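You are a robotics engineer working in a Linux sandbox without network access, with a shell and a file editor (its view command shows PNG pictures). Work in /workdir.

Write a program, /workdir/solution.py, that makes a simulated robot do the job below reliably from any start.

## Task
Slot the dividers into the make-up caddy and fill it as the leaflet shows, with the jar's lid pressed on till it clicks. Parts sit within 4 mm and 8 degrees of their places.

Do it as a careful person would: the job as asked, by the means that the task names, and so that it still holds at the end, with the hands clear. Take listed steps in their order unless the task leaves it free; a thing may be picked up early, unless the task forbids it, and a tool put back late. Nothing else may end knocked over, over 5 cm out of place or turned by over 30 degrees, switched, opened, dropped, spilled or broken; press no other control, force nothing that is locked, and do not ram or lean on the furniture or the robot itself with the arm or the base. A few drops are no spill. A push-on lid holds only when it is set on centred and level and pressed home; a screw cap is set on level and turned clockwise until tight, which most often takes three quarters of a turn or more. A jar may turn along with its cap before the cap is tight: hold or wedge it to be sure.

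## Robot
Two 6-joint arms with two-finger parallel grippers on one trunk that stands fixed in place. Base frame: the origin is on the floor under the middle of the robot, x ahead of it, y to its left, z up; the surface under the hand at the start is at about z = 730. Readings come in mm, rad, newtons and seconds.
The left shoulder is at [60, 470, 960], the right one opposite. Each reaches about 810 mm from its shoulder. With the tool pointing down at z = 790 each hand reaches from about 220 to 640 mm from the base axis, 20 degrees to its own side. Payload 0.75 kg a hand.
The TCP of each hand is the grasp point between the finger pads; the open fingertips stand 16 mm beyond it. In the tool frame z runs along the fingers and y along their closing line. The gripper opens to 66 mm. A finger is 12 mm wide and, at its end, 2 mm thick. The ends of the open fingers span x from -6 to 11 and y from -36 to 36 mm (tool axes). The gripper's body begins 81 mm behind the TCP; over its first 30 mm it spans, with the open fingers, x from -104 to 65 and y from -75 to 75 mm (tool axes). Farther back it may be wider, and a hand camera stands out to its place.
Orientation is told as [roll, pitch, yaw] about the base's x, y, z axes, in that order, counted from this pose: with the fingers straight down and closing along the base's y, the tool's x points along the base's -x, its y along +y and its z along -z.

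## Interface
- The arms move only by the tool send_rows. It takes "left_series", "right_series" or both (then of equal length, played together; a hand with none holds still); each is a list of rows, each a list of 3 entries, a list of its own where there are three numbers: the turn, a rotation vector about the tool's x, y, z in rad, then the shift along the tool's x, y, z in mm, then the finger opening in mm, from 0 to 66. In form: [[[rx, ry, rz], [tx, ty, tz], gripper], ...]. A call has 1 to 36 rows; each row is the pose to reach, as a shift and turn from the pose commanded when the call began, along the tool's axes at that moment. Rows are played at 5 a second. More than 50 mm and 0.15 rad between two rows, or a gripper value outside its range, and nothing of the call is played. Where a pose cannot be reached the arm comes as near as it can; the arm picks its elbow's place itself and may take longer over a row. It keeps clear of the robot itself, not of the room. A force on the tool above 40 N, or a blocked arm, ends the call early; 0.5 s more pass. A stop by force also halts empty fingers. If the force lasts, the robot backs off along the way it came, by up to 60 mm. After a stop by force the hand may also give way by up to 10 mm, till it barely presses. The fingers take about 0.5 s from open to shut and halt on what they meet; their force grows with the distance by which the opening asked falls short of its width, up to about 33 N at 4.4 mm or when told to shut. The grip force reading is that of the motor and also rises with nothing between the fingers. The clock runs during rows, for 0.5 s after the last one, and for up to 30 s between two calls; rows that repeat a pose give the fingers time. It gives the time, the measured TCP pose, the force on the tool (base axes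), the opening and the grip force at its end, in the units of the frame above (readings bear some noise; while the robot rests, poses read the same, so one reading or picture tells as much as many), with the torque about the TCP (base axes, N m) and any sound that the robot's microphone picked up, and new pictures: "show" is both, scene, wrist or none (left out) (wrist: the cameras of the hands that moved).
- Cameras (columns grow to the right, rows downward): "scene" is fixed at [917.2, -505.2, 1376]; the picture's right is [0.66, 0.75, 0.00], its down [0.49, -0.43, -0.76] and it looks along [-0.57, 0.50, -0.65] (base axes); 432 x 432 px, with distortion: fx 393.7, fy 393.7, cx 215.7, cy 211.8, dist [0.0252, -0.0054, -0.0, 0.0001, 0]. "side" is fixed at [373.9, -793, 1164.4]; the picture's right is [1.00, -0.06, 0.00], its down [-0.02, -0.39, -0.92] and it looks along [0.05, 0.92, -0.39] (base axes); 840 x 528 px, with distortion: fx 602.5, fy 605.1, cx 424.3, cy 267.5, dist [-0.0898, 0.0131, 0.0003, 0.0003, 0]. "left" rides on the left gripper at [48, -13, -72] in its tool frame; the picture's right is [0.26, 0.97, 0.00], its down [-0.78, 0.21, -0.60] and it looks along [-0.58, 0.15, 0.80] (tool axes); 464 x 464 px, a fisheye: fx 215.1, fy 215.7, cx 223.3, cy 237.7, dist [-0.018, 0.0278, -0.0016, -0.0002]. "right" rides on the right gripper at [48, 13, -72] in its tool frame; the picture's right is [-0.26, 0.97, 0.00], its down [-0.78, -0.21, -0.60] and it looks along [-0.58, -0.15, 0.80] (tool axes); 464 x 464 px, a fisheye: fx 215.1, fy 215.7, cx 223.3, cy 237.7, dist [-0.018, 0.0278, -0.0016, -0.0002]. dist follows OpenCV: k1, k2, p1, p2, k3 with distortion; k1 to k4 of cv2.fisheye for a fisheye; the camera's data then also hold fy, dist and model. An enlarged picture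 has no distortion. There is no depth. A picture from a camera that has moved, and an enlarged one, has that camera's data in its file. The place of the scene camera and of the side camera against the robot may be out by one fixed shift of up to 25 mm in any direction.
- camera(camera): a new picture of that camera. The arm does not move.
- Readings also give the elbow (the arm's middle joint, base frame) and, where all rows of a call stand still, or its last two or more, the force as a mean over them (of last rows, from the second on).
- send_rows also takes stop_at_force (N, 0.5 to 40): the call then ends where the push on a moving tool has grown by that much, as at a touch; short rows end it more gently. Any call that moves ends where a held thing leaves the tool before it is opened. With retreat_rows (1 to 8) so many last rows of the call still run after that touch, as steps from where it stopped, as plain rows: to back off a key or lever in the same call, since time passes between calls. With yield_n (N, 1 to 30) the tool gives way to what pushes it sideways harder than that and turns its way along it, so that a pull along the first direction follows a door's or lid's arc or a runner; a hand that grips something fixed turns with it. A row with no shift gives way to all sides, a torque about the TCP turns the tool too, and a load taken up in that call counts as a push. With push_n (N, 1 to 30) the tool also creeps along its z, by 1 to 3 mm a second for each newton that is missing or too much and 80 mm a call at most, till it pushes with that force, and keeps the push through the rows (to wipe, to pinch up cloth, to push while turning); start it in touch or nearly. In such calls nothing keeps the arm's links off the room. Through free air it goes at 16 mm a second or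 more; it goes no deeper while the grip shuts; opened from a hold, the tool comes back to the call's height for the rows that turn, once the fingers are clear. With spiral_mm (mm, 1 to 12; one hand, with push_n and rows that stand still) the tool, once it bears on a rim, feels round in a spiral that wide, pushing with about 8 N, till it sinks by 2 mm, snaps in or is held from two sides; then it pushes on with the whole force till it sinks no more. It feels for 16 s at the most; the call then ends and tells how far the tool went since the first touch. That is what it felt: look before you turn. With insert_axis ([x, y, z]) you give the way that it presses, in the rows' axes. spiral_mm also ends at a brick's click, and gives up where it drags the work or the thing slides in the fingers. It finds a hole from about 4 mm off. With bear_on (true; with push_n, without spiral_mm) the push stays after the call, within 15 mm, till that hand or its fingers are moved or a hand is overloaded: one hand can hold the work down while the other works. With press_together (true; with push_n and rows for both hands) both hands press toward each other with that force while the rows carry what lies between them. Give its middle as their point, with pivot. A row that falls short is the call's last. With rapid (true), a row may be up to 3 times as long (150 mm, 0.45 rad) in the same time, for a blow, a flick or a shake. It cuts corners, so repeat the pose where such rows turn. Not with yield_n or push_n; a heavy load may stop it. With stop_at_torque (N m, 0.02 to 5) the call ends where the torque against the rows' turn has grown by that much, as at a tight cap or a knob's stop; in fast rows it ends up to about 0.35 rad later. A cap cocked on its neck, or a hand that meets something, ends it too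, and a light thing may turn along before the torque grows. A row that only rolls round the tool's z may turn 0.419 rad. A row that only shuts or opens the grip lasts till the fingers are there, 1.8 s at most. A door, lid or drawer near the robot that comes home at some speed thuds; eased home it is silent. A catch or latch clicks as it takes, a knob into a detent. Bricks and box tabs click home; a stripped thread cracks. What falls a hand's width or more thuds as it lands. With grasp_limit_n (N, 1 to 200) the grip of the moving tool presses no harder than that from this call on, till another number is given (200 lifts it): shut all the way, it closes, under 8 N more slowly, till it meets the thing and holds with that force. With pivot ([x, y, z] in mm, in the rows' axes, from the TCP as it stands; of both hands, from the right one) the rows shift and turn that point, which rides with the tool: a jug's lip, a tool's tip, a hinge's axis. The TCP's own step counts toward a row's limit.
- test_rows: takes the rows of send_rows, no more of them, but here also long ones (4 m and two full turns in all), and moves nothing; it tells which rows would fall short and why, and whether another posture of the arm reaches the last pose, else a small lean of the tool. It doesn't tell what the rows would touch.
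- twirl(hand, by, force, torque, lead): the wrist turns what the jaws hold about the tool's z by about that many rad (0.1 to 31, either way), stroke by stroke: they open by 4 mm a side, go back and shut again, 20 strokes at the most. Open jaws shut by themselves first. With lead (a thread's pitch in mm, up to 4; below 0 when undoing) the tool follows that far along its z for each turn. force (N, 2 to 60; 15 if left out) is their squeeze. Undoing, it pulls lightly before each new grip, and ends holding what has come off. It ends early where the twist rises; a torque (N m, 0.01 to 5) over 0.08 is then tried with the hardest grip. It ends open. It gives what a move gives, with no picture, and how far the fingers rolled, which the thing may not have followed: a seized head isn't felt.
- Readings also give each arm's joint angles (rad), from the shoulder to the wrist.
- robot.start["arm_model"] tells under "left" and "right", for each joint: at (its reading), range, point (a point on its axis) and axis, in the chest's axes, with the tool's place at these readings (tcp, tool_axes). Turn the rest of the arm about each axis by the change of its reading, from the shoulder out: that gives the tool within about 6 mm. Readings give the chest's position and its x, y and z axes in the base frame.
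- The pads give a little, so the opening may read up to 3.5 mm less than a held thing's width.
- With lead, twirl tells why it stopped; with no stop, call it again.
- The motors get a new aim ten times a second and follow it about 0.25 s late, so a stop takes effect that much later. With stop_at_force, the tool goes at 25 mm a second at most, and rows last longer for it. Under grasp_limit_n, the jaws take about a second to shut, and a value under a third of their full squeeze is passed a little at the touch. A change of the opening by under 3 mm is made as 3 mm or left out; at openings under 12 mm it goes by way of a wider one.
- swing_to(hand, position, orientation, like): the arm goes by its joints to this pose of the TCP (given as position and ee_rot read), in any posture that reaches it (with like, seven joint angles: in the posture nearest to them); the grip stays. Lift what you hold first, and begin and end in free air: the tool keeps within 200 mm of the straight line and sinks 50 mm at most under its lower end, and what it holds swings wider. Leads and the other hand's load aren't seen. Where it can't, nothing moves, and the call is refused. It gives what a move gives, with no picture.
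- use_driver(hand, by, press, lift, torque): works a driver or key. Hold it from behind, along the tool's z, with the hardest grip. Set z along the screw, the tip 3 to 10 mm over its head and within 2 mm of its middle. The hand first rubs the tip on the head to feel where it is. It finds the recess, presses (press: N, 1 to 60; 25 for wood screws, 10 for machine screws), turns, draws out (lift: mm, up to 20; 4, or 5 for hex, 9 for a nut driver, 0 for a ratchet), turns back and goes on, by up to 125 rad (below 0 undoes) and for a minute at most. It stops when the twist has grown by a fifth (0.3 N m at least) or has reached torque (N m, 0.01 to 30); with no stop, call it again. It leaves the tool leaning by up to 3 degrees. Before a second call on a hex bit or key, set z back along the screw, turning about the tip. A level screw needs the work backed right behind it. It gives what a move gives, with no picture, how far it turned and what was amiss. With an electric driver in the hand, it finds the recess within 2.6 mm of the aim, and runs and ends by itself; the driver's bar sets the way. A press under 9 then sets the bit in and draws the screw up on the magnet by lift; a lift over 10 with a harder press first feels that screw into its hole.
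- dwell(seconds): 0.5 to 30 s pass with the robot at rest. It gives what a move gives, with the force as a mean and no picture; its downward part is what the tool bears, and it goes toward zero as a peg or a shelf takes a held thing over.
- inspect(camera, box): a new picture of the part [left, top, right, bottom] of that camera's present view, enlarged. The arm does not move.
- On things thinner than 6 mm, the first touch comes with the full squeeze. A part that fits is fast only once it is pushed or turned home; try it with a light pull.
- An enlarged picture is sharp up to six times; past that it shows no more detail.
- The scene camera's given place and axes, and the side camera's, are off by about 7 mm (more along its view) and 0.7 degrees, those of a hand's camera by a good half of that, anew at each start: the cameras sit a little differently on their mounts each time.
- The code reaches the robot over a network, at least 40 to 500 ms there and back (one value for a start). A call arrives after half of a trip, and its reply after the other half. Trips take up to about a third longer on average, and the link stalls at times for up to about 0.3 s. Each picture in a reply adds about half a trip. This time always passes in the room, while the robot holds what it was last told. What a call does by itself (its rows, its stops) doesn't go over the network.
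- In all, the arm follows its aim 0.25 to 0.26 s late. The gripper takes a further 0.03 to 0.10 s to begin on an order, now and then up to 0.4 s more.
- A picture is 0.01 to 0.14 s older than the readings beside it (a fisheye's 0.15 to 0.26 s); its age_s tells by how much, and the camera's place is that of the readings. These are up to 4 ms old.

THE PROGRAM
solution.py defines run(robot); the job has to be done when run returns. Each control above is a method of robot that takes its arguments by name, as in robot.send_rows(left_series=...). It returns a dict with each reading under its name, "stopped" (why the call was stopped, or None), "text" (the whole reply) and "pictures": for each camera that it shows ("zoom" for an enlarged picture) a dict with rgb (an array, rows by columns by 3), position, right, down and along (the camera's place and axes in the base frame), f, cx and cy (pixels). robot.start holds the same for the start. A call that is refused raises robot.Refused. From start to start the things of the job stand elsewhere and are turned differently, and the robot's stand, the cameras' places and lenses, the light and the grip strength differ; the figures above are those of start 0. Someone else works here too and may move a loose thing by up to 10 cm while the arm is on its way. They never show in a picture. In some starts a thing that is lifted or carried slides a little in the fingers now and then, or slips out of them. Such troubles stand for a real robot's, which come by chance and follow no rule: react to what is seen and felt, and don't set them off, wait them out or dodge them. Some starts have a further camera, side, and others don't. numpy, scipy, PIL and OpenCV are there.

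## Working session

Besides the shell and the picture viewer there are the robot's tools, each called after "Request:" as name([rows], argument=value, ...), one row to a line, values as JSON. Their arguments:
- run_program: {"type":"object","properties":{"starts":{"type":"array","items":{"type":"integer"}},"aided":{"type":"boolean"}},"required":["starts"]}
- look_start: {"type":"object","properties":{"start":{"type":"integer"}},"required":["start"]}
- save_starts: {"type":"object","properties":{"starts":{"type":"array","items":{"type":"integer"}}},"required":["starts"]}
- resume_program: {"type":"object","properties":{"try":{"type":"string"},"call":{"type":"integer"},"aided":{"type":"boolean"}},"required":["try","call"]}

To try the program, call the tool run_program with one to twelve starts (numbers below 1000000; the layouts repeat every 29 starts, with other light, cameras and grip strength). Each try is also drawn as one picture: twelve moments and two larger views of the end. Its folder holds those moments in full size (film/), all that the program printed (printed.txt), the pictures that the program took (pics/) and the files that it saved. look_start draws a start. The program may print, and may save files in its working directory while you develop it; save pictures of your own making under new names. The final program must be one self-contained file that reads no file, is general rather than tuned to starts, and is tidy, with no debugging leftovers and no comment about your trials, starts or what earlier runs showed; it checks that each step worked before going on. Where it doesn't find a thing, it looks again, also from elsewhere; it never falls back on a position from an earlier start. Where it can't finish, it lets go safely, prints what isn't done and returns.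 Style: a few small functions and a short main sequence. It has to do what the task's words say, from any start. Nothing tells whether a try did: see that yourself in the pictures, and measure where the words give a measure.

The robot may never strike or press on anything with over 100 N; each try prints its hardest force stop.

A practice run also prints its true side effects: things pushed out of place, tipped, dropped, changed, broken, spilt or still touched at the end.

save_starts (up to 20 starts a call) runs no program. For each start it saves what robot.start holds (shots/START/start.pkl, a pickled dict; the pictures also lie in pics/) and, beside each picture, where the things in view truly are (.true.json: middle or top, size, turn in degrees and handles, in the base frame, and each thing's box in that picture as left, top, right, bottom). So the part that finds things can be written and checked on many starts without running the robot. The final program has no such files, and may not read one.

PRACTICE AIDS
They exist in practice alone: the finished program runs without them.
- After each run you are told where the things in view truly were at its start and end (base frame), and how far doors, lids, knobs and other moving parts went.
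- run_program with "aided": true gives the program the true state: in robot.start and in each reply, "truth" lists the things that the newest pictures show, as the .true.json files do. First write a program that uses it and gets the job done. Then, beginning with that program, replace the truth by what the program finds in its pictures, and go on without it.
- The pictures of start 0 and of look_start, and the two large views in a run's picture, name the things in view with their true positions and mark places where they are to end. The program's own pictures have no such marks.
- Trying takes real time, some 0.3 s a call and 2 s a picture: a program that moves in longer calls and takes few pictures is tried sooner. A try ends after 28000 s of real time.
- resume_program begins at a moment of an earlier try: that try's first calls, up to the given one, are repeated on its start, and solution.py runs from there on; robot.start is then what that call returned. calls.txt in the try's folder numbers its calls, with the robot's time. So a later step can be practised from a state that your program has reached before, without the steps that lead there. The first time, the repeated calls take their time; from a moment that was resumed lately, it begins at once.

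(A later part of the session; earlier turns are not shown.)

Request:
run_program(starts=[319,320,321,324,325,328,330,333,334,336], aided=true)

```text
start 319: the program ran to its end; ended at 1499 s after 794 calls; force stops 0; side effects: none; picture: runs/023_start319/film.png
truly, at the start (base frame, mm): short divider middle [482.0, 302.0, 758.0], turned -3.0 degrees; short divider middle [480.0, 252.0, 758.0], turned -3.0 degrees; handle divider middle [485.0, 352.0, 788.0], turned -3.0 degrees; lipstick holder middle [351.0, 246.0, 766.0], turned -2.0 degrees; gold lipstick middle [374.0, 184.0, 775.0], turned 72.0 degrees; gold lipstick middle [579.0, 187.0, 775.0], turned -180.0 degrees; gold lipstick middle [324.0, -125.0, 775.0], turned 179.0 degrees; gold lipstick middle [327.0, -23.0, 775.0], turned -175.0 degrees; brush stand middle [632.0, 291.0, 768.0], turned 116.0 degrees; blusher brush middle [569.0, -296.0, 807.0], turned -93.0 degrees; cotton pad jar middle [471.0, -146.0, 769.0], turned -93.0 degrees; toner bottle middle [571.0, -140.0, 799.0], turned -93.0 degrees; cologne bottle middle [486.0, -320.0, 782.0], turned 75.0 degrees; cold cream jar middle [386.0, -126.0, 769.0], turned 6.0 degrees; jar lid middle [466.0, -241.0, 753.0], turned -93.0 degrees; purple work board middle [469.0, 35.0, 752.0], turned -93.0 degrees
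truly, at the end (base frame, mm): short divider middle [518.0, 64.0, 764.0], turned -2.0 degrees; short divider middle [516.0, -11.0, 764.0], turned -1.0 degrees; handle divider middle [518.0, 27.0, 794.0], turned -92.0 degrees; lipstick holder middle [484.0, 103.0, 772.0], turned -88.0 degrees; gold lipstick middle [470.0, 89.0, 807.0], turned 49.0 degrees; gold lipstick middle [499.0, 119.0, 807.0], turned 175.0 degrees; gold lipstick middle [470.0, 118.0, 807.0], turned -162.0 degrees; gold lipstick middle [499.0, 89.0, 807.0], turned -155.0 degrees; brush stand middle [555.0, 104.0, 774.0], turned 71.0 degrees; blusher brush middle [555.0, 103.0, 827.0], turned -78.0 degrees; cotton pad jar middle [551.0, -50.0, 775.0], turned -134.0 degrees; toner bottle middle [553.0, 27.0, 805.0], turned -130.0 degrees; cologne bottle middle [483.0, 29.0, 788.0], turned -176.0 degrees; cold cream jar middle [480.0, -47.0, 775.0], turned 56.0 degrees; jar lid middle [551.0, -50.0, 812.0], turned -19.0 degrees
drop toner bottle [175.1 109.2 299.9]
Setback: practice drop
drop lipstick holder [-194.6 -116.5  276.5]
Setback: practice drop
drop cologne bottle [229.5  62.  243.5]
Setback: practice drop
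The caddy is complete.
calls 794 t 1499 cpu 225

start 320: the program ran to its end; ended at 1339 s after 704 calls; force stops 0; side effects: none; picture: runs/023_start320/film.png
truly, at the start (base frame, mm): short divider middle [446.0, 310.0, 758.0], turned -11.0 degrees; short divider middle [436.0, 261.0, 758.0], turned -11.0 degrees; handle divider middle [456.0, 359.0, 788.0], turned -11.0 degrees; lipstick holder middle [296.0, 264.0, 766.0], turned 126.0 degrees; gold lipstick middle [443.0, 211.0, 775.0], turned -74.0 degrees; gold lipstick middle [359.0, 165.0, 775.0], turned -178.0 degrees; gold lipstick middle [254.0, 23.0, 775.0], turned 48.0 degrees; gold lipstick middle [302.0, -64.0, 775.0], turned -19.0 degrees; brush stand middle [554.0, 212.0, 768.0], turned -15.0 degrees; blusher brush middle [442.0, -294.0, 807.0], turned -101.0 degrees; cotton pad jar middle [253.0, -149.0, 769.0], turned -8.0 degrees; toner bottle middle [364.0, -120.0, 799.0], turned 134.0 degrees; cologne bottle middle [430.0, -355.0, 772.0], turned -5.0 degrees; cold cream jar middle [235.0, -67.0, 769.0], turned -31.0 degrees; jar lid middle [349.0, -224.0, 753.0], turned -101.0 degrees; purple work board middle [393.0, 47.0, 752.0], turned -101.0 degrees
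truly, at the end (base frame, mm): short divider middle [445.0, 74.0, 764.0], turned -11.0 degrees; short divider middle [430.0, -1.0, 764.0], turned -11.0 degrees; handle divider middle [438.0, 36.0, 794.0], turned -102.0 degrees; lipstick holder middle [418.0, 118.0, 772.0], turned 167.0 degrees; gold lipstick middle [407.0, 135.0, 807.0], turned -34.0 degrees; gold lipstick middle [401.0, 106.0, 807.0], turned 180.0 degrees; gold lipstick middle [429.0, 100.0, 807.0], turned 101.0 degrees; gold lipstick middle [435.0, 130.0, 807.0], turned -30.0 degrees; brush stand middle [488.0, 106.0, 774.0], turned -74.0 degrees; blusher brush middle [487.0, 106.0, 827.0], turned -146.0 degrees; cotton pad jar middle [459.0, -45.0, 775.0], turned -25.0 degrees; toner bottle middle [475.0, 30.0, 805.0], turned 48.0 degrees; cologne bottle middle [403.0, 44.0, 788.0], turned 114.0 degrees; cold cream jar middle [389.0, -31.0, 775.0], turned -149.0 degrees; jar lid middle [459.0, -45.0, 812.0], turned -166.0 degrees
drop toner bottle [167.3   3.2 261.7]
Setback: practice drop
drop cold cream jar [ 140.4 -132.8  214.9]
Setback: practice drop
drop cologne bottle [243.8 130.7 248.5]
Setback: practice drop
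The caddy is complete.
calls 704 t 1339 cpu 239

start 321: the program ran to its end; ended at 1964 s after 943 calls; force stops 0; side effects: none; picture: runs/023_start321/film.png
truly, at the start (base frame, mm): short divider middle [408.0, 347.0, 758.0], turned 8.0 degrees; short divider middle [416.0, 297.0, 758.0], turned 8.0 degrees; handle divider middle [401.0, 396.0, 788.0], turned 8.0 degrees; lipstick holder middle [300.0, 214.0, 766.0], turned -70.0 degrees; gold lipstick middle [368.0, 255.0, 775.0], turned 86.0 degrees; gold lipstick middle [295.0, 349.0, 775.0], turned -122.0 degrees; gold lipstick middle [306.0, -12.0, 775.0], turned 148.0 degrees; gold lipstick middle [396.0, -52.0, 775.0], turned 131.0 degrees; brush stand middle [609.0, 205.0, 764.0], turned -87.0 degrees; blusher brush middle [609.0, -223.0, 807.0], turned -82.0 degrees; cotton pad jar middle [508.0, -91.0, 769.0], turned 26.0 degrees; toner bottle middle [624.0, -122.0, 799.0], turned -179.0 degrees; cologne bottle middle [614.0, -284.0, 772.0], turned -3.0 degrees; cold cream jar middle [379.0, -150.0, 769.0], turned -109.0 degrees; jar lid middle [497.0, -189.0, 753.0], turned -82.0 degrees; caddy tray middle [492.0, 88.0, 756.0], turned -82.0 degrees
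truly, at the end (base frame, mm): short divider middle [488.0, 125.0, 764.0], turned 9.0 degrees; short divider middle [499.0, 49.0, 764.0], turned -171.0 degrees; handle divider middle [494.0, 87.0, 794.0], turned -81.0 degrees; lipstick holder middle [449.0, 156.0, 772.0], turned 11.0 degrees; gold lipstick middle [459.0, 173.0, 807.0], turned -10.0 degrees; gold lipstick middle [431.0, 167.0, 807.0], turned 134.0 degrees; gold lipstick middle [465.0, 145.0, 807.0], turned 52.0 degrees; gold lipstick middle [437.0, 139.0, 807.0], turned -152.0 degrees; brush stand middle [518.0, 168.0, 774.0], turned 176.0 degrees; blusher brush middle [518.0, 167.0, 827.0], turned 104.0 degrees; cotton pad jar middle [539.0, 17.0, 775.0], turned 167.0 degrees; toner bottle middle [529.0, 93.0, 805.0], turned -137.0 degrees; cologne bottle middle [460.0, 82.0, 788.0], turned 66.0 degrees; cold cream jar middle [470.0, 7.0, 775.0], turned -45.0 degrees; jar lid middle [539.0, 17.0, 812.0], turned -123.0 degrees
Setback: stopped in row 8 (right hand): the held thing left the tool; the commanded pose is now the measured one
drop jar lid [191.3  58.4 158.8]
Setback: practice drop
drop blusher brush [318.3  89.9 124.7]
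Setback: practice drop
Setback: the blusher brush or its place is not to be seen
drop gold lipstick [-20.1 -23.3 218.9]
Setback: practice drop
The caddy is complete.
calls 943 t 1964 cpu 337

start 324: the program ran to its end; ended at 2213 s after 878 calls; force stops 0; side effects: none; picture: runs/023_start324/film.png
truly, at the start (base frame, mm): short divider middle [425.0, 223.0, 758.0], turned -6.0 degrees; short divider middle [421.0, 173.0, 758.0], turned -6.0 degrees; handle divider middle [430.0, 272.0, 788.0], turned -6.0 degrees; lipstick holder middle [294.0, 115.0, 766.0], turned 52.0 degrees; gold lipstick middle [467.0, 101.0, 775.0], turned 85.0 degrees; gold lipstick middle [573.0, -43.0, 765.0], turned 154.0 degrees; gold lipstick middle [580.0, -201.0, 740.0], turned -95.0 degrees; gold lipstick middle [230.0, -175.0, 775.0], turned 54.0 degrees; brush stand middle [549.0, 176.0, 768.0], turned 135.0 degrees; blusher brush middle [482.0, -379.0, 807.0], turned -96.0 degrees; cotton pad jar middle [281.0, -115.0, 769.0], turned -69.0 degrees; toner bottle middle [528.0, -277.0, 799.0], turned 142.0 degrees; cologne bottle middle [296.0, -302.0, 782.0], turned 131.0 degrees; cold cream jar middle [302.0, -199.0, 769.0], turned 88.0 degrees; jar lid middle [382.0, -319.0, 753.0], turned -96.0 degrees; purple work board middle [399.0, -44.0, 752.0], turned -96.0 degrees
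truly, at the end (base frame, mm): short divider middle [447.0, -8.0, 764.0], turned -6.0 degrees; short divider middle [440.0, -83.0, 764.0], turned -6.0 degrees; handle divider middle [443.0, -46.0, 794.0], turned -96.0 degrees; lipstick holder middle [417.0, 32.0, 772.0], turned 84.0 degrees; gold lipstick middle [429.0, 17.0, 807.0], turned 90.0 degrees; gold lipstick middle [404.0, 48.0, 807.0], turned -127.0 degrees; gold lipstick middle [400.0, 20.0, 807.0], turned -89.0 degrees; gold lipstick middle [432.0, 45.0, 807.0], turned 63.0 degrees; brush stand middle [488.0, 26.0, 774.0], turned 80.0 degrees; blusher brush middle [488.0, 25.0, 827.0], turned 24.0 degrees; cotton pad jar middle [472.0, -126.0, 775.0], turned -48.0 degrees; toner bottle middle [481.0, -49.0, 805.0], turned -176.0 degrees; cologne bottle middle [408.0, -42.0, 788.0], turned -159.0 degrees; cold cream jar middle [401.0, -118.0, 775.0], turned -146.0 degrees; jar lid middle [472.0, -126.0, 812.0], turned -166.0 degrees
Setback: the brush stand has not stayed in its place
drop lipstick holder [-129.1  -80.5  336.4]
Setback: practice drop
drop cold cream jar [ 97.6 -25.1 222.5]
Setback: practice drop
Setback: stopped in row 5 (right hand): the held thing left the tool; the commanded pose is now the measured one
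drop gold lipstick [-150.1   55.5  256.6]
Setback: practice drop
The caddy is complete.
calls 878 t 2212 cpu 375

start 325: the program ran to its end; ended at 2701 s after 1133 calls; force stops 0; side effects: caddy pot was dropped, not set down; caddy holder was dropped, not set down; caddy scent was dropped, not set down; picture: runs/023_start325/film.png
truly, at the start (base frame, mm): short divider middle [424.0, 342.0, 758.0], turned 4.0 degrees; short divider middle [427.0, 293.0, 758.0], turned 4.0 degrees; handle divider middle [420.0, 392.0, 788.0], turned 4.0 degrees; lipstick holder middle [299.0, 319.0, 766.0], turned 29.0 degrees; gold lipstick middle [318.0, 188.0, 775.0], turned -10.0 degrees; gold lipstick middle [447.0, 234.0, 775.0], turned 148.0 degrees; gold lipstick middle [308.0, -70.0, 775.0], turned -37.0 degrees; gold lipstick middle [385.0, -73.0, 775.0], turned 55.0 degrees; brush stand middle [557.0, 306.0, 768.0], turned 83.0 degrees; blusher brush middle [581.0, -241.0, 807.0], turned -86.0 degrees; cotton pad jar middle [466.0, -104.0, 769.0], turned -86.0 degrees; toner bottle middle [565.0, -151.0, 799.0], turned 82.0 degrees; cologne bottle middle [596.0, -327.0, 772.0], turned -75.0 degrees; cold cream jar middle [379.0, -153.0, 769.0], turned 131.0 degrees; jar lid middle [472.0, -198.0, 753.0], turned -86.0 degrees; purple work board middle [443.0, 75.0, 752.0], turned -86.0 degrees
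truly, at the end (base frame, mm): short divider middle [486.0, 111.0, 764.0], turned 5.0 degrees; short divider middle [492.0, 35.0, 764.0], turned 5.0 degrees; handle divider middle [489.0, 73.0, 794.0], turned -85.0 degrees; lipstick holder middle [447.0, 146.0, 772.0], turned 95.0 degrees; gold lipstick middle [318.0, 188.0, 775.0], turned -10.0 degrees; gold lipstick middle [359.0, -152.0, 775.0], turned 86.0 degrees; gold lipstick middle [346.0, 28.0, 775.0], turned -36.0 degrees; gold lipstick middle [320.0, 105.0, 775.0], turned -82.0 degrees; brush stand middle [518.0, 153.0, 774.0], turned 42.0 degrees; blusher brush middle [519.0, 152.0, 827.0], turned 38.0 degrees; cotton pad jar middle [532.0, 1.0, 775.0], turned -129.0 degrees; toner bottle middle [525.0, 77.0, 805.0], turned 125.0 degrees; cologne bottle middle [861.0, -218.0, 756.0], turned -169.0 degrees; cold cream jar middle [461.0, -7.0, 775.0], turned 93.0 degrees; jar lid middle [532.0, 1.0, 812.0], turned -127.0 degrees
drop brush stand [-213.1  127.7  257.3]
Setback: practice drop
drop lipstick holder [-212.2  -82.4  276. ]
Setback: practice drop
Setback: the cold cream jar is not where it was
drop cologne bottle [379.9 124.7 258.2]
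Setback: practice drop
Setback: no hand can get at the cologne bottle
Setback: no hand can get at the cologne bottle
Setback: no hand can get at the cologne bottle
Setback: no hand can get at the cologne bottle
Setback: no hand can get at the cologne bottle
Setback: no hand can get at the cologne bottle
Setback: no hand can get at the cologne bottle
Setback: no hand can get at the cologne bottle
Not done: cologne bottle, gold lipstick, gold lipstick, gold lipstick, gold lipstick
calls 1133 t 2701 cpu 582

start 328: the program ran to its end; ended at 1831 s after 870 calls; force stops 0; side effects: none; picture: runs/023_start328/film.png
truly, at the start (base frame, mm): short divider middle [619.0, 294.0, 758.0], turned -32.0 degrees; short divider middle [592.0, 252.0, 758.0], turned -32.0 degrees; handle divider middle [646.0, 337.0, 788.0], turned -32.0 degrees; lipstick holder middle [430.0, 219.0, 766.0], turned -101.0 degrees; gold lipstick middle [646.0, 13.0, 765.0], turned 38.0 degrees; gold lipstick middle [549.0, 227.0, 775.0], turned -148.0 degrees; gold lipstick middle [341.0, 135.0, 775.0], turned -104.0 degrees; gold lipstick middle [335.0, -9.0, 775.0], turned 72.0 degrees; brush stand middle [524.0, 356.0, 768.0], turned 61.0 degrees; blusher brush middle [399.0, -268.0, 807.0], turned -122.0 degrees; cotton pad jar middle [388.0, -89.0, 769.0], turned -122.0 degrees; toner bottle middle [478.0, -134.0, 799.0], turned -122.0 degrees; cologne bottle middle [383.0, -358.0, 772.0], turned -113.0 degrees; cold cream jar middle [273.0, -72.0, 769.0], turned -33.0 degrees; jar lid middle [337.0, -170.0, 753.0], turned -122.0 degrees; caddy tray middle [514.0, 44.0, 756.0], turned -122.0 degrees
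truly, at the end (base frame, mm): short divider middle [555.0, 78.0, 764.0], turned -34.0 degrees; short divider middle [513.0, 15.0, 764.0], turned -34.0 degrees; handle divider middle [534.0, 46.0, 794.0], turned -124.0 degrees; lipstick holder middle [545.0, 130.0, 772.0], turned -124.0 degrees; gold lipstick middle [548.0, 110.0, 807.0], turned 32.0 degrees; gold lipstick middle [541.0, 149.0, 807.0], turned 129.0 degrees; gold lipstick middle [525.0, 127.0, 807.0], turned -141.0 degrees; gold lipstick middle [565.0, 134.0, 807.0], turned 14.0 degrees; brush stand middle [605.0, 91.0, 774.0], turned -63.0 degrees; blusher brush middle [605.0, 91.0, 827.0], turned 42.0 degrees; cotton pad jar middle [522.0, -37.0, 775.0], turned -177.0 degrees; toner bottle middle [563.0, 26.0, 805.0], turned -57.0 degrees; cologne bottle middle [505.0, 66.0, 788.0], turned -20.0 degrees; cold cream jar middle [463.0, 3.0, 775.0], turned -147.0 degrees; jar lid middle [522.0, -37.0, 812.0], turned 163.0 degrees
drop cotton pad jar [ 63.7  91.1 197.3]
Setback: practice drop
drop brush stand [-266.5 -112.6  264.6]
Setback: practice drop
drop jar lid [159.4  34.7 215.7]
Setback: practice drop
The caddy is complete.
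calls 870 t 1831 cpu 268

start 330: the program ran to its end; ended at 2330 s after 975 calls; force stops 0; side effects: none; picture: runs/023_start330/film.png
truly, at the start (base frame, mm): short divider middle [392.0, 195.0, 758.0], turned -6.0 degrees; short divider middle [387.0, 146.0, 758.0], turned -6.0 degrees; handle divider middle [397.0, 245.0, 788.0], turned -6.0 degrees; lipstick holder middle [255.0, 167.0, 766.0], turned -63.0 degrees; gold lipstick middle [309.0, 39.0, 775.0], turned 8.0 degrees; gold lipstick middle [335.0, 118.0, 775.0], turned -3.0 degrees; gold lipstick middle [515.0, -92.0, 775.0], turned 61.0 degrees; gold lipstick middle [221.0, -158.0, 775.0], turned 111.0 degrees; brush stand middle [530.0, 116.0, 768.0], turned -40.0 degrees; blusher brush middle [447.0, -406.0, 807.0], turned -96.0 degrees; cotton pad jar middle [331.0, -235.0, 769.0], turned 99.0 degrees; toner bottle middle [457.0, -252.0, 799.0], turned -96.0 degrees; cologne bottle middle [339.0, -459.0, 776.0], turned 121.0 degrees; cold cream jar middle [232.0, -250.0, 769.0], turned -116.0 degrees; jar lid middle [347.0, -346.0, 753.0], turned -96.0 degrees; caddy tray middle [410.0, -76.0, 756.0], turned -96.0 degrees
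truly, at the end (base frame, mm): short divider middle [411.0, -38.0, 764.0], turned -6.0 degrees; short divider middle [404.0, -113.0, 764.0], turned -6.0 degrees; handle divider middle [408.0, -76.0, 794.0], turned -96.0 degrees; lipstick holder middle [380.0, 4.0, 772.0], turned -96.0 degrees; gold lipstick middle [392.0, -12.0, 807.0], turned -2.0 degrees; gold lipstick middle [364.0, -9.0, 807.0], turned -57.0 degrees; gold lipstick middle [368.0, 20.0, 807.0], turned 29.0 degrees; gold lipstick middle [395.0, 17.0, 807.0], turned 126.0 degrees; brush stand middle [451.0, -3.0, 774.0], turned -72.0 degrees; blusher brush middle [450.0, -3.0, 827.0], turned -163.0 degrees; cotton pad jar middle [437.0, -155.0, 775.0], turned -9.0 degrees; toner bottle middle [443.0, -77.0, 805.0], turned 95.0 degrees; cologne bottle middle [372.0, -72.0, 788.0], turned -138.0 degrees; cold cream jar middle [365.0, -147.0, 775.0], turned -94.0 degrees; jar lid middle [437.0, -155.0, 812.0], turned -78.0 degrees
Setback: the handle divider does not go into its place
drop toner bottle [ -3.7  80.  257.6]
Setback: practice drop
Setback: the brush stand has not stayed in its place
drop lipstick holder [-96.6 -18.  231.2]
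Setback: practice drop
drop cologne bottle [395.3  28.7 188.8]
Setback: practice drop
The caddy is complete.
calls 975 t 2330 cpu 420

start 333: the program ran to its end; ended at 1955 s after 855 calls; force stops 0; side effects: none; picture: runs/023_start333/film.png
truly, at the start (base frame, mm): short divider middle [436.0, 338.0, 758.0], turned -2.0 degrees; short divider middle [434.0, 288.0, 758.0], turned -2.0 degrees; handle divider middle [437.0, 388.0, 788.0], turned -2.0 degrees; lipstick holder middle [304.0, 249.0, 766.0], turned 58.0 degrees; gold lipstick middle [579.0, 101.0, 775.0], turned -46.0 degrees; gold lipstick middle [286.0, 181.0, 775.0], turned 85.0 degrees; gold lipstick middle [277.0, -17.0, 775.0], turned -48.0 degrees; gold lipstick middle [308.0, 62.0, 775.0], turned -45.0 degrees; brush stand middle [575.0, 252.0, 768.0], turned 116.0 degrees; blusher brush middle [533.0, -258.0, 807.0], turned -92.0 degrees; cotton pad jar middle [433.0, -110.0, 769.0], turned -92.0 degrees; toner bottle middle [554.0, -159.0, 799.0], turned -150.0 degrees; cologne bottle middle [452.0, -318.0, 776.0], turned 53.0 degrees; cold cream jar middle [345.0, -162.0, 769.0], turned 78.0 degrees; jar lid middle [430.0, -205.0, 753.0], turned -92.0 degrees; purple work board middle [428.0, 70.0, 752.0], turned -92.0 degrees
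truly, at the end (base frame, mm): short divider middle [478.0, 98.0, 764.0], turned -1.0 degrees; short divider middle [477.0, 22.0, 764.0], turned -1.0 degrees; handle divider middle [477.0, 60.0, 794.0], turned -91.0 degrees; lipstick holder middle [445.0, 135.0, 772.0], turned -180.0 degrees; gold lipstick middle [458.0, 148.0, 807.0], turned -57.0 degrees; gold lipstick middle [431.0, 121.0, 807.0], turned 173.0 degrees; gold lipstick middle [459.0, 120.0, 807.0], turned 8.0 degrees; gold lipstick middle [429.0, 149.0, 807.0], turned 21.0 degrees; brush stand middle [514.0, 135.0, 774.0], turned 95.0 degrees; blusher brush middle [514.0, 136.0, 827.0], turned 40.0 degrees; cotton pad jar middle [512.0, -16.0, 775.0], turned -142.0 degrees; toner bottle middle [513.0, 60.0, 805.0], turned 48.0 degrees; cologne bottle middle [442.0, 61.0, 788.0], turned 60.0 degrees; cold cream jar middle [441.0, -15.0, 775.0], turned 157.0 degrees; jar lid middle [512.0, -16.0, 812.0], turned 3.0 degrees
Setback: the handle divider does not go into its place
Setback: stopped in row 9 (right hand): the held thing left the tool; the commanded pose is now the measured one
drop cotton pad jar [182.2  12.9 212.5]
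Setback: practice drop
Setback: the cold cream jar is not where it was
drop cologne bottle [390.9  40.6 230.2]
Setback: practice drop
The caddy is complete.
calls 855 t 1954 cpu 333

start 334: the program ran to its end; ended at 3341 s after 1438 calls; force stops 7, the hardest at 52 N; side effects: none; picture: runs/023_start334/film.png
truly, at the start (base frame, mm): short divider middle [358.0, 338.0, 758.0], turned 4.0 degrees; short divider middle [362.0, 289.0, 758.0], turned 4.0 degrees; handle divider middle [355.0, 388.0, 788.0], turned 4.0 degrees; lipstick holder middle [253.0, 215.0, 766.0], turned 15.0 degrees; gold lipstick middle [324.0, 248.0, 775.0], turned -21.0 degrees; gold lipstick middle [259.0, 120.0, 775.0], turned 62.0 degrees; gold lipstick middle [283.0, -56.0, 775.0], turned 125.0 degrees; gold lipstick middle [549.0, 78.0, 765.0], turned 128.0 degrees; brush stand middle [530.0, 314.0, 766.0], turned -84.0 degrees; blusher brush middle [514.0, -245.0, 807.0], turned -86.0 degrees; cotton pad jar middle [390.0, -122.0, 769.0], turned -54.0 degrees; toner bottle middle [499.0, -91.0, 799.0], turned -86.0 degrees; cologne bottle middle [303.0, -241.0, 782.0], turned 84.0 degrees; cold cream jar middle [261.0, -126.0, 769.0], turned -142.0 degrees; jar lid middle [406.0, -203.0, 753.0], turned -86.0 degrees; caddy tray middle [422.0, 74.0, 756.0], turned -86.0 degrees
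truly, at the end (base frame, mm): short divider middle [426.0, 103.0, 764.0], turned 5.0 degrees; short divider middle [432.0, 28.0, 764.0], turned -175.0 degrees; handle divider middle [429.0, 66.0, 794.0], turned -85.0 degrees; lipstick holder middle [391.0, 132.0, 772.0], turned -175.0 degrees; gold lipstick middle [376.0, 146.0, 807.0], turned 61.0 degrees; gold lipstick middle [407.0, 119.0, 807.0], turned 106.0 degrees; gold lipstick middle [405.0, 148.0, 807.0], turned -7.0 degrees; gold lipstick middle [378.0, 117.0, 807.0], turned -119.0 degrees; brush stand middle [457.0, 145.0, 774.0], turned 169.0 degrees; blusher brush middle [458.0, 144.0, 827.0], turned -146.0 degrees; cotton pad jar middle [472.0, -7.0, 775.0], turned -99.0 degrees; toner bottle middle [466.0, 70.0, 805.0], turned -122.0 degrees; cologne bottle middle [393.0, 65.0, 788.0], turned 0.0 degrees; cold cream jar middle [399.0, -13.0, 775.0], turned 40.0 degrees; jar lid middle [472.0, -7.0, 812.0], turned -153.0 degrees
Setback: stopped in row 1 (left hand): the force on the tool passed its limit at 49 N (the readings are from after the stop); the commanded pose is now the measured one
Setback: stopped in row 5 (left hand): the force on the tool passed its limit at 52 N (the readings are from after the stop); the commanded pose is now the measured one
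Setback: the handle divider is not where it was
drop jar lid [274.7  11.7 216.1]
Setback: practice drop
drop lipstick holder [-72.2   8.8 252.3]
Setback: practice drop
drop cold cream jar [ 188.6 -128.1  174.7]
Setback: practice drop
Setback: the cold cream jar or its place is not to be seen
Setback: stopped in row 7 (left hand): the force on the tool passed its limit at 42 N (the readings are from after the stop); the commanded pose is now the measured one
Setback: stopped in row 7 (left hand): the force on the tool passed its limit at 43 N (the readings are from after the stop); the commanded pose is now the measured one
Setback: stopped in row 8 (left hand): the force on the tool passed its limit at 40 N (the readings are from after the stop); the commanded pose is now the measured one
Setback: stopped in row 7 (left hand): the force on the tool passed its limit at 40 N (the readings are from after the stop); the commanded pose is now the measured one
Setback: stopped in row 7 (left hand): the force on the tool passed its limit at 40 N (the readings are from after the stop); the commanded pose is now the measured one
Not done: gold lipstick, gold lipstick, gold lipstick, gold lipstick
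calls 1438 t 3341 cpu 842

start 336: the program ran to its end; ended at 1656 s after 724 calls; force stops 0; side effects: none; picture: runs/023_start336/film.png
truly, at the start (base frame, mm): short divider middle [334.0, 218.0, 758.0], turned 0.0 degrees; short divider middle [334.0, 168.0, 758.0], turned 0.0 degrees; handle divider middle [335.0, 268.0, 788.0], turned 0.0 degrees; lipstick holder middle [248.0, 104.0, 766.0], turned 139.0 degrees; gold lipstick middle [481.0, 16.0, 775.0], turned -46.0 degrees; gold lipstick middle [328.0, 125.0, 775.0], turned -46.0 degrees; gold lipstick middle [238.0, -168.0, 775.0], turned -28.0 degrees; gold lipstick middle [207.0, -112.0, 775.0], turned -1.0 degrees; brush stand middle [465.0, 184.0, 768.0], turned -70.0 degrees; blusher brush middle [445.0, -376.0, 807.0], turned -90.0 degrees; cotton pad jar middle [341.0, -230.0, 769.0], turned -90.0 degrees; toner bottle middle [441.0, -221.0, 799.0], turned -90.0 degrees; cologne bottle middle [241.0, -362.0, 782.0], turned 36.0 degrees; cold cream jar middle [260.0, -246.0, 769.0], turned -75.0 degrees; jar lid middle [340.0, -325.0, 753.0], turned -90.0 degrees; caddy tray middle [377.0, -50.0, 756.0], turned -90.0 degrees
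truly, at the end (base frame, mm): short divider middle [382.0, -9.0, 764.0], turned 0.0 degrees; short divider middle [381.0, -85.0, 764.0], turned 0.0 degrees; handle divider middle [381.0, -47.0, 794.0], turned -90.0 degrees; lipstick holder middle [347.0, 30.0, 772.0], turned 178.0 degrees; gold lipstick middle [334.0, 45.0, 807.0], turned 6.0 degrees; gold lipstick middle [332.0, 16.0, 807.0], turned 45.0 degrees; gold lipstick middle [363.0, 43.0, 807.0], turned -29.0 degrees; gold lipstick middle [361.0, 15.0, 807.0], turned -125.0 degrees; brush stand middle [418.0, 29.0, 774.0], turned -83.0 degrees; blusher brush middle [417.0, 28.0, 827.0], turned -158.0 degrees; cotton pad jar middle [417.0, -122.0, 775.0], turned -177.0 degrees; toner bottle middle [419.0, -47.0, 805.0], turned -144.0 degrees; cologne bottle middle [347.0, -46.0, 788.0], turned -104.0 degrees; cold cream jar middle [345.0, -123.0, 775.0], turned -93.0 degrees; jar lid middle [417.0, -122.0, 812.0], turned -160.0 degrees
Setback: stopped in row 7 (left hand): the held thing left the tool; the commanded pose is now the measured one
drop jar lid [207.1  52.7 229.3]
Setback: practice drop
drop lipstick holder [-138.9  -69.7  263.1]
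Setback: practice drop
drop gold lipstick [  61.5 -118.1  259.2]
Setback: practice drop
The caddy is complete.
calls 724 t 1656 cpu 260
```

```bash
cd /workdir; ls; ls src dev; wc -l src/*.py; ls runs | tail -30
```

```text
dev
pics
runs
shots
solution.py
src
start0
view
dev:
build.sh
cal_0.pkl
cases.py
ev.py
exp1.py
exp2.py
exp3.py
exp4.py
exp5.py
exp_base.py
fake.py
jumps.py
kin.py
lab.py
lag.pkl
layouts.py
lc.sh
lg.sh
mkcases.py
mosaic.pkl
ov.py
pic.py
replay.py
sb.py
sheet.py
side0.npy
side0_zooms.pkl
st.py
sub.py
t1.py
t10.py
t11.py
t12.py
t13.py
t14.py
t15.py
t16.py
t17.py
t18.py
t19.py
t2.py
t20.py
t21.py
t22.py
t23.py
t24.py
t25.py
t26.py
t27.py
t28.py
t29.py
t3.py
t30.py
t31.py
t32.py
t33.py
t34.py
t35.py
t36.py
t37.py
t38.py
t39.py
t4.py
t40.py
t41.py
t42.py
t43.py
t44.py
t45.py
t46.py
t47.py
t48.py
t49.py
t5.py
t50.py
t51.py
t52.py
t53.py
t54.py
t55.py
t56.py
t57.py
t58.py
t59.py
t6.py
t60.py
t61.py
t62.py
t63.py
t64.py
t65.py
t7.py
t70.py
t71.py
t72.py
t73.py
t74.py
t8.py
t9.py
tr.py
track.py
trackall.sh
trackrep.py
trackrep2.py
truth.py
two.sh
world.py
x_drop.py
x_drop2.py
z_dev.py

src:
a_geometry.py
b_parts.py
c_vision.py
d_search.py
e_arm.py
f_plan.py
g_bench.py
h_skills.py
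i_main.py
  263 src/a_geometry.py
   69 src/b_parts.py
  172 src/c_vision.py
  220 src/d_search.py
  202 src/e_arm.py
  229 src/f_plan.py
  265 src/g_bench.py
  230 src/h_skills.py
   41 src/i_main.py
 1691 total
021_start192
021_start264
021_start268
021_start271
021_start273
021_start274
021_start277
021_start279
021_start280
021_start282
021_start286
021_start289
022_start277
022_start290
022_start293
022_start298
022_start303
022_start308
022_start312
022_start315
023_start319
023_start320
023_start321
023_start324
023_start325
023_start328
023_start330
023_start333
023_start334
023_start336
```

```bash
cd /workdir; cat src/h_skills.py src/i_main.py
```

```text
# ---------------------------------------------------------------- skills

def proud(part, goal):
    """How far each corner of a part stands above where it would be at a pose."""
    return (part.corners() - part.moved(goal).corners())[:, 2]


def past_fingers(tool, out):
    """The direction nearest to a way out in which open fingers slide past what is between them."""
    return unit(out - tool[:3, 1] * (out @ tool[:3, 1]))


def let_go(bench, arm, out):
    arm.load, arm.exit = None, past_fingers(arm.tool(), out)
    arm.set_jaws(arm.grip.opening)
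    bench.retreat(arm)


def sight(bench, arm, part, least):
    """Looks at the part that is to be taken, and returns how far it is from where it was expected."""
    expected = part.pose
    if bench.carrier():
        bench.examine(arm, part)
    else:
        view, matches = bench.look(arm)
        if matches[part].count > 20 and not part.passes(matches[part].share, least):
            bench.close_ups = [view]
            raise Trouble(f"the {part.name} is not where it was")
    return misfit(part, expected)


def reach(bench, route):
    """Brings open fingers round a part. Returns the arm, and the point of the part that it is to pinch."""
    part, giver = route.part, bench.carrier()
    for _ in range(3):
        cost, arm, grip, grasp, out = route.grasp(giver)
        if cost == np.inf:
            raise Trouble(f"no hand can get at the {part.name}")
        if not giver:
            bench.park(bench.other(arm))
        arm.grip, arm.opening, arm.exit = grip, grip.opening, past_fingers(part.pose @ grasp, out)
        bench.travel(arm, arm.solve(bench.standoff(arm, part.pose @ grasp, arm.exit)))
        if sight(bench, arm, part, 0.4) < 6:
            break
    arm.approach(shift(*-10 * arm.exit) @ bench.standoff(arm, part.pose @ grasp, arm.exit), arm.exit, 1.5)
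    arm.line(part.pose @ grasp, BRISK)
    sight(bench, arm, part, 0.25)
    if norm(offset(arm.tool(), part.pose @ grasp)[:3]) > 2:
        arm.settle(0.7)
        arm.approach(part.pose @ grasp, arm.exit, 1.5)
    return arm, apply(grasp, PADS)


def squared(hold, pinch, grip):
    """A part's pose in the hand, once the fingers have centred a point of it and turned it flat against their pads."""
    point, axis = apply(hold, pinch), hold[:3, 0 if grip.edgewise else 2]
    return shift(*point * (1, 0, 1)) @ turn(*np.cross(axis, unit(axis * (1, 0, 1)))) @ shift(*-point) @ hold


def take(bench, route):
    """Takes hold of a part where it rests, or out of the other hand."""
    part, giver, (arm, pinch) = route.part, bench.carrier(), reach(bench, route)
    hold = inverse(arm.tool()) @ part.pose
    arm.set_jaws(0)
    if not arm.grips():
        raise Trouble(f"the fingers shut to {arm.width} mm on the {part.name}")
    arm.load, arm.exit, arm.hold = part, UP, squared(hold, pinch, arm.grip)
    bench.seated.pop(part, None)
    if giver:
        let_go(bench, giver, giver.outward)
        bench.park(giver)
    else:
        bench.haunts[part] = part.pose, route.step.goal()


def lower(arm, target, force, clicks=False):
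    """Lowers the load to a pose, and pushes harder, up to a force, till it is there or has clicked."""
    tool = target @ inverse(arm.hold)
    arm.line(tool, SLOW)
    for push in range(3, force + 1, 3):
        if arm.force[2] > 33 or (arm.load.clicked if clicks else arm.tool()[2, 3] < tool[2, 3] + 2):
            break
        arm.push(push)


def enter(bench, arm, step):
    """Lines the load up over its seat and feeds it in. Returns whether it got past the rim."""
    rim, *stops = step.stops
    arm.approach(step.goal(rim + 3) @ inverse(arm.hold), UP, 2)
    bench.examine(arm, step.part)
    if misfit(step.part, step.goal(rim + 3)) > step.play:
        arm.approach(step.goal(rim + 3) @ inverse(arm.hold), UP, step.play)
    for height in stops:
        lower(arm, step.goal(height), 3)
        bench.examine(arm, step.part)
        if proud(step.part, step.goal(height)).max() > 3.2 + step.play or misfit(step.part, step.goal(height)) > 12:
            return False
        arm.settle(0.5)
    return True


def press_home(bench, arm, step):
    """Takes the load down to the bottom of its seat. Returns whether it is seen, or for the lid heard, to be home."""
    clicks = step.part.name == "jar lid"
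    for tolerance in (1.5, 3):
        lower(arm, step.goal(-1), step.force, clicks)
        arm.push(0)
        if clicks:
            return step.part.clicked
        bench.examine(arm, step.part)
        if proud(step.part, step.goal()).mean() < tolerance:
            return True
    return False


def centre(bench, arm, step):
    """Slides the seated load, and with it what it sits in, to its very place."""
    for _ in range(4):
        if "divider" in arm.load.name or misfit(arm.load, bench.place(step)) < max(1.6, step.play):
            return
        arm.settle(0.7)
        arm.line(shift(*(bench.place(step) - arm.load.pose)[:3, 3]) @ arm.tool(), SLOW)
        bench.examine(arm, arm.load)
        if step.base in bench.seated:
            step.base.pose = shift(*(arm.load.pose - step.goal())[:2, 3]) @ step.base.pose


def put(bench, arm, step):
    """Feeds the load into its seat, and tries afresh where it catches."""
    for _ in range(6):
        if enter(bench, arm, step) and press_home(bench, arm, step):
            return
        arm.line(step.goal(step.stops[0] + 10) @ inverse(arm.hold), BRISK)
        arm.settle()
    raise Trouble(f"the {step.part.name} does not go into its place")


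def leave(bench, arm, step):
    """Lets go of a seated part and checks that it has stayed."""
    let_go(bench, arm, UP)
    bench.seated[step.part] = step
    bench.examine(arm, step.part)
    if misfit(step.part, step.goal()) > 6:
        del bench.seated[step.part]
        raise Trouble(f"the {step.part.name} has not stayed in its place")
    middle = shift(*step.part.middle)
    step.part.pose = upright(step.part.pose @ middle) @ inverse(middle)
    step.part.pose[2, 3] = step.goal()[2, 3]


def carry(bench, route):
    """Brings the load into its seat, by way of the mat or the other hand where need be."""
    part = route.part
    bench.retreat(bench.carrier())
    for leg in range(8):
        arm = bench.carrier()
        cost, kind, at = route.next_stop(arm, bench.other(arm), 3 * leg)
        if cost == np.inf:
            break
        bench.park(bench.other(arm))
        if kind == "air":
            bench.travel(arm, arm.solve(at @ inverse(arm.hold)))
            bench.look(arm)
            part.pose = arm.tool() @ arm.hold
            take(bench, route)
            continue
        step = route.step if kind == "goal" else Step(part, bench.board, at)
        arm.hold = arm.hold @ inverse(at) @ step.goal()
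        at_rim = step.goal(step.stops[0]) @ inverse(arm.hold)
        bench.travel(arm, arm.solve(bench.standoff(arm, at_rim, UP)))
        base = bench.watch(arm, at_rim)[step.base]
        if base.count > 50 and not part.passes(base.share, 0.3):
            raise Trouble(f"the {step.base.name} is not where it was")
        bench.examine(arm, part)
        if norm(offset(at_rim, step.goal(step.stops[0]) @ inverse(arm.hold))[:3]) > 5:
            continue
        put(bench, arm, step)
        if kind == "goal":
            return
        leave(bench, arm, step)
        take(bench, route)
        bench.retreat(bench.carrier())
    raise Trouble(f"no way was found for the {part.name}")


def move(bench, step):
    """Takes a part to its seat. One that is in its seat already is only pressed home and centred."""
    bench.task, part = step, step.part
    if part in bench.lost or step.base in bench.lost:
        raise Trouble(f"the {part.name} or its place is not to be seen")
    route = Route(bench.arms, step, bench.obstacles(part))
    if not bench.carrier():
        take(bench, route)
    part.pose = bench.carrier().tool() @ bench.carrier().hold
    sunk = misfit(part, step.goal()) < 15 and abs((part.pose - step.goal())[2, 3]) < 3
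    if sunk:
        bench.watch(bench.carrier(), bench.carrier().tool())
    if not (sunk and press_home(bench, bench.carrier(), step)):
        carry(bench, route)
    if part.clicked:
        bench.close_jar(bench.carrier())
        bench.examine(bench.carrier(), bench.task.part)
    centre(bench, bench.carrier(), bench.task)
    leave(bench, bench.carrier(), bench.task)


def complete(bench, step):
    """Does one step, and takes hold again where the part has come to rest off its place."""
    for tolerance in (2.5, 3, 3):
        move(bench, step)
        step = bench.task
        if misfit(step.part, bench.place(step)) < max(tolerance, 2 * step.play):
            return


def take_stock(bench):
    """Notes what the hands still hold, gets them clear, and looks over the table."""
    for arm in sorted((arm for arm in bench.arms if arm.grip), key=lambda arm: bool(arm.load)):
        arm.set_jaws(arm.opening)
        if arm.load and arm.load.clicked:
            bench.close_jar(arm)
        if arm.load and not arm.grips(66):
            bench.lost.append(arm.load)
            arm.load = None
        if arm.opening == 0 and not arm.load:
            arm.set_jaws(arm.grip.opening)
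        bench.retreat(arm)
    bench.survey()


# ---------------------------------------------------------------- the job

PASSES = 12


def plan(bench):
    things, steps = bench.obstacles(), bench.undone()
    in_sight = [step for step in steps if step.part in things and step.base in things]
    return clearing(bench.arms, things, bench.board, in_sight) + steps


def give_up(bench):
    """Puts back what a hand still holds, gets the hands clear, and tells what is not done."""
    with suppress(Trouble):
        take_stock(bench)
        if bench.carrier():
            part = bench.carrier().load
            move(bench, Step(part, bench.board, bench.haunts[part][0], (36, 28, 8)))
        for arm in bench.arms:
            bench.park(arm)
    print("Not done:", ", ".join(step.part.name for step in bench.undone()) or "the last check")


def run(robot):
    bench = Bench(robot)
    for _ in range(PASSES):
        try:
            take_stock(bench)
            if not bench.undone():
                print("The caddy is complete.")
                return
            if bench.carrier():
                complete(bench, bench.task)
            for step in plan(bench):
                complete(bench, step)
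        except Trouble as trouble:
            print("Setback:", trouble)
            bench.task.part.setbacks += 1
    give_up(bench)
```

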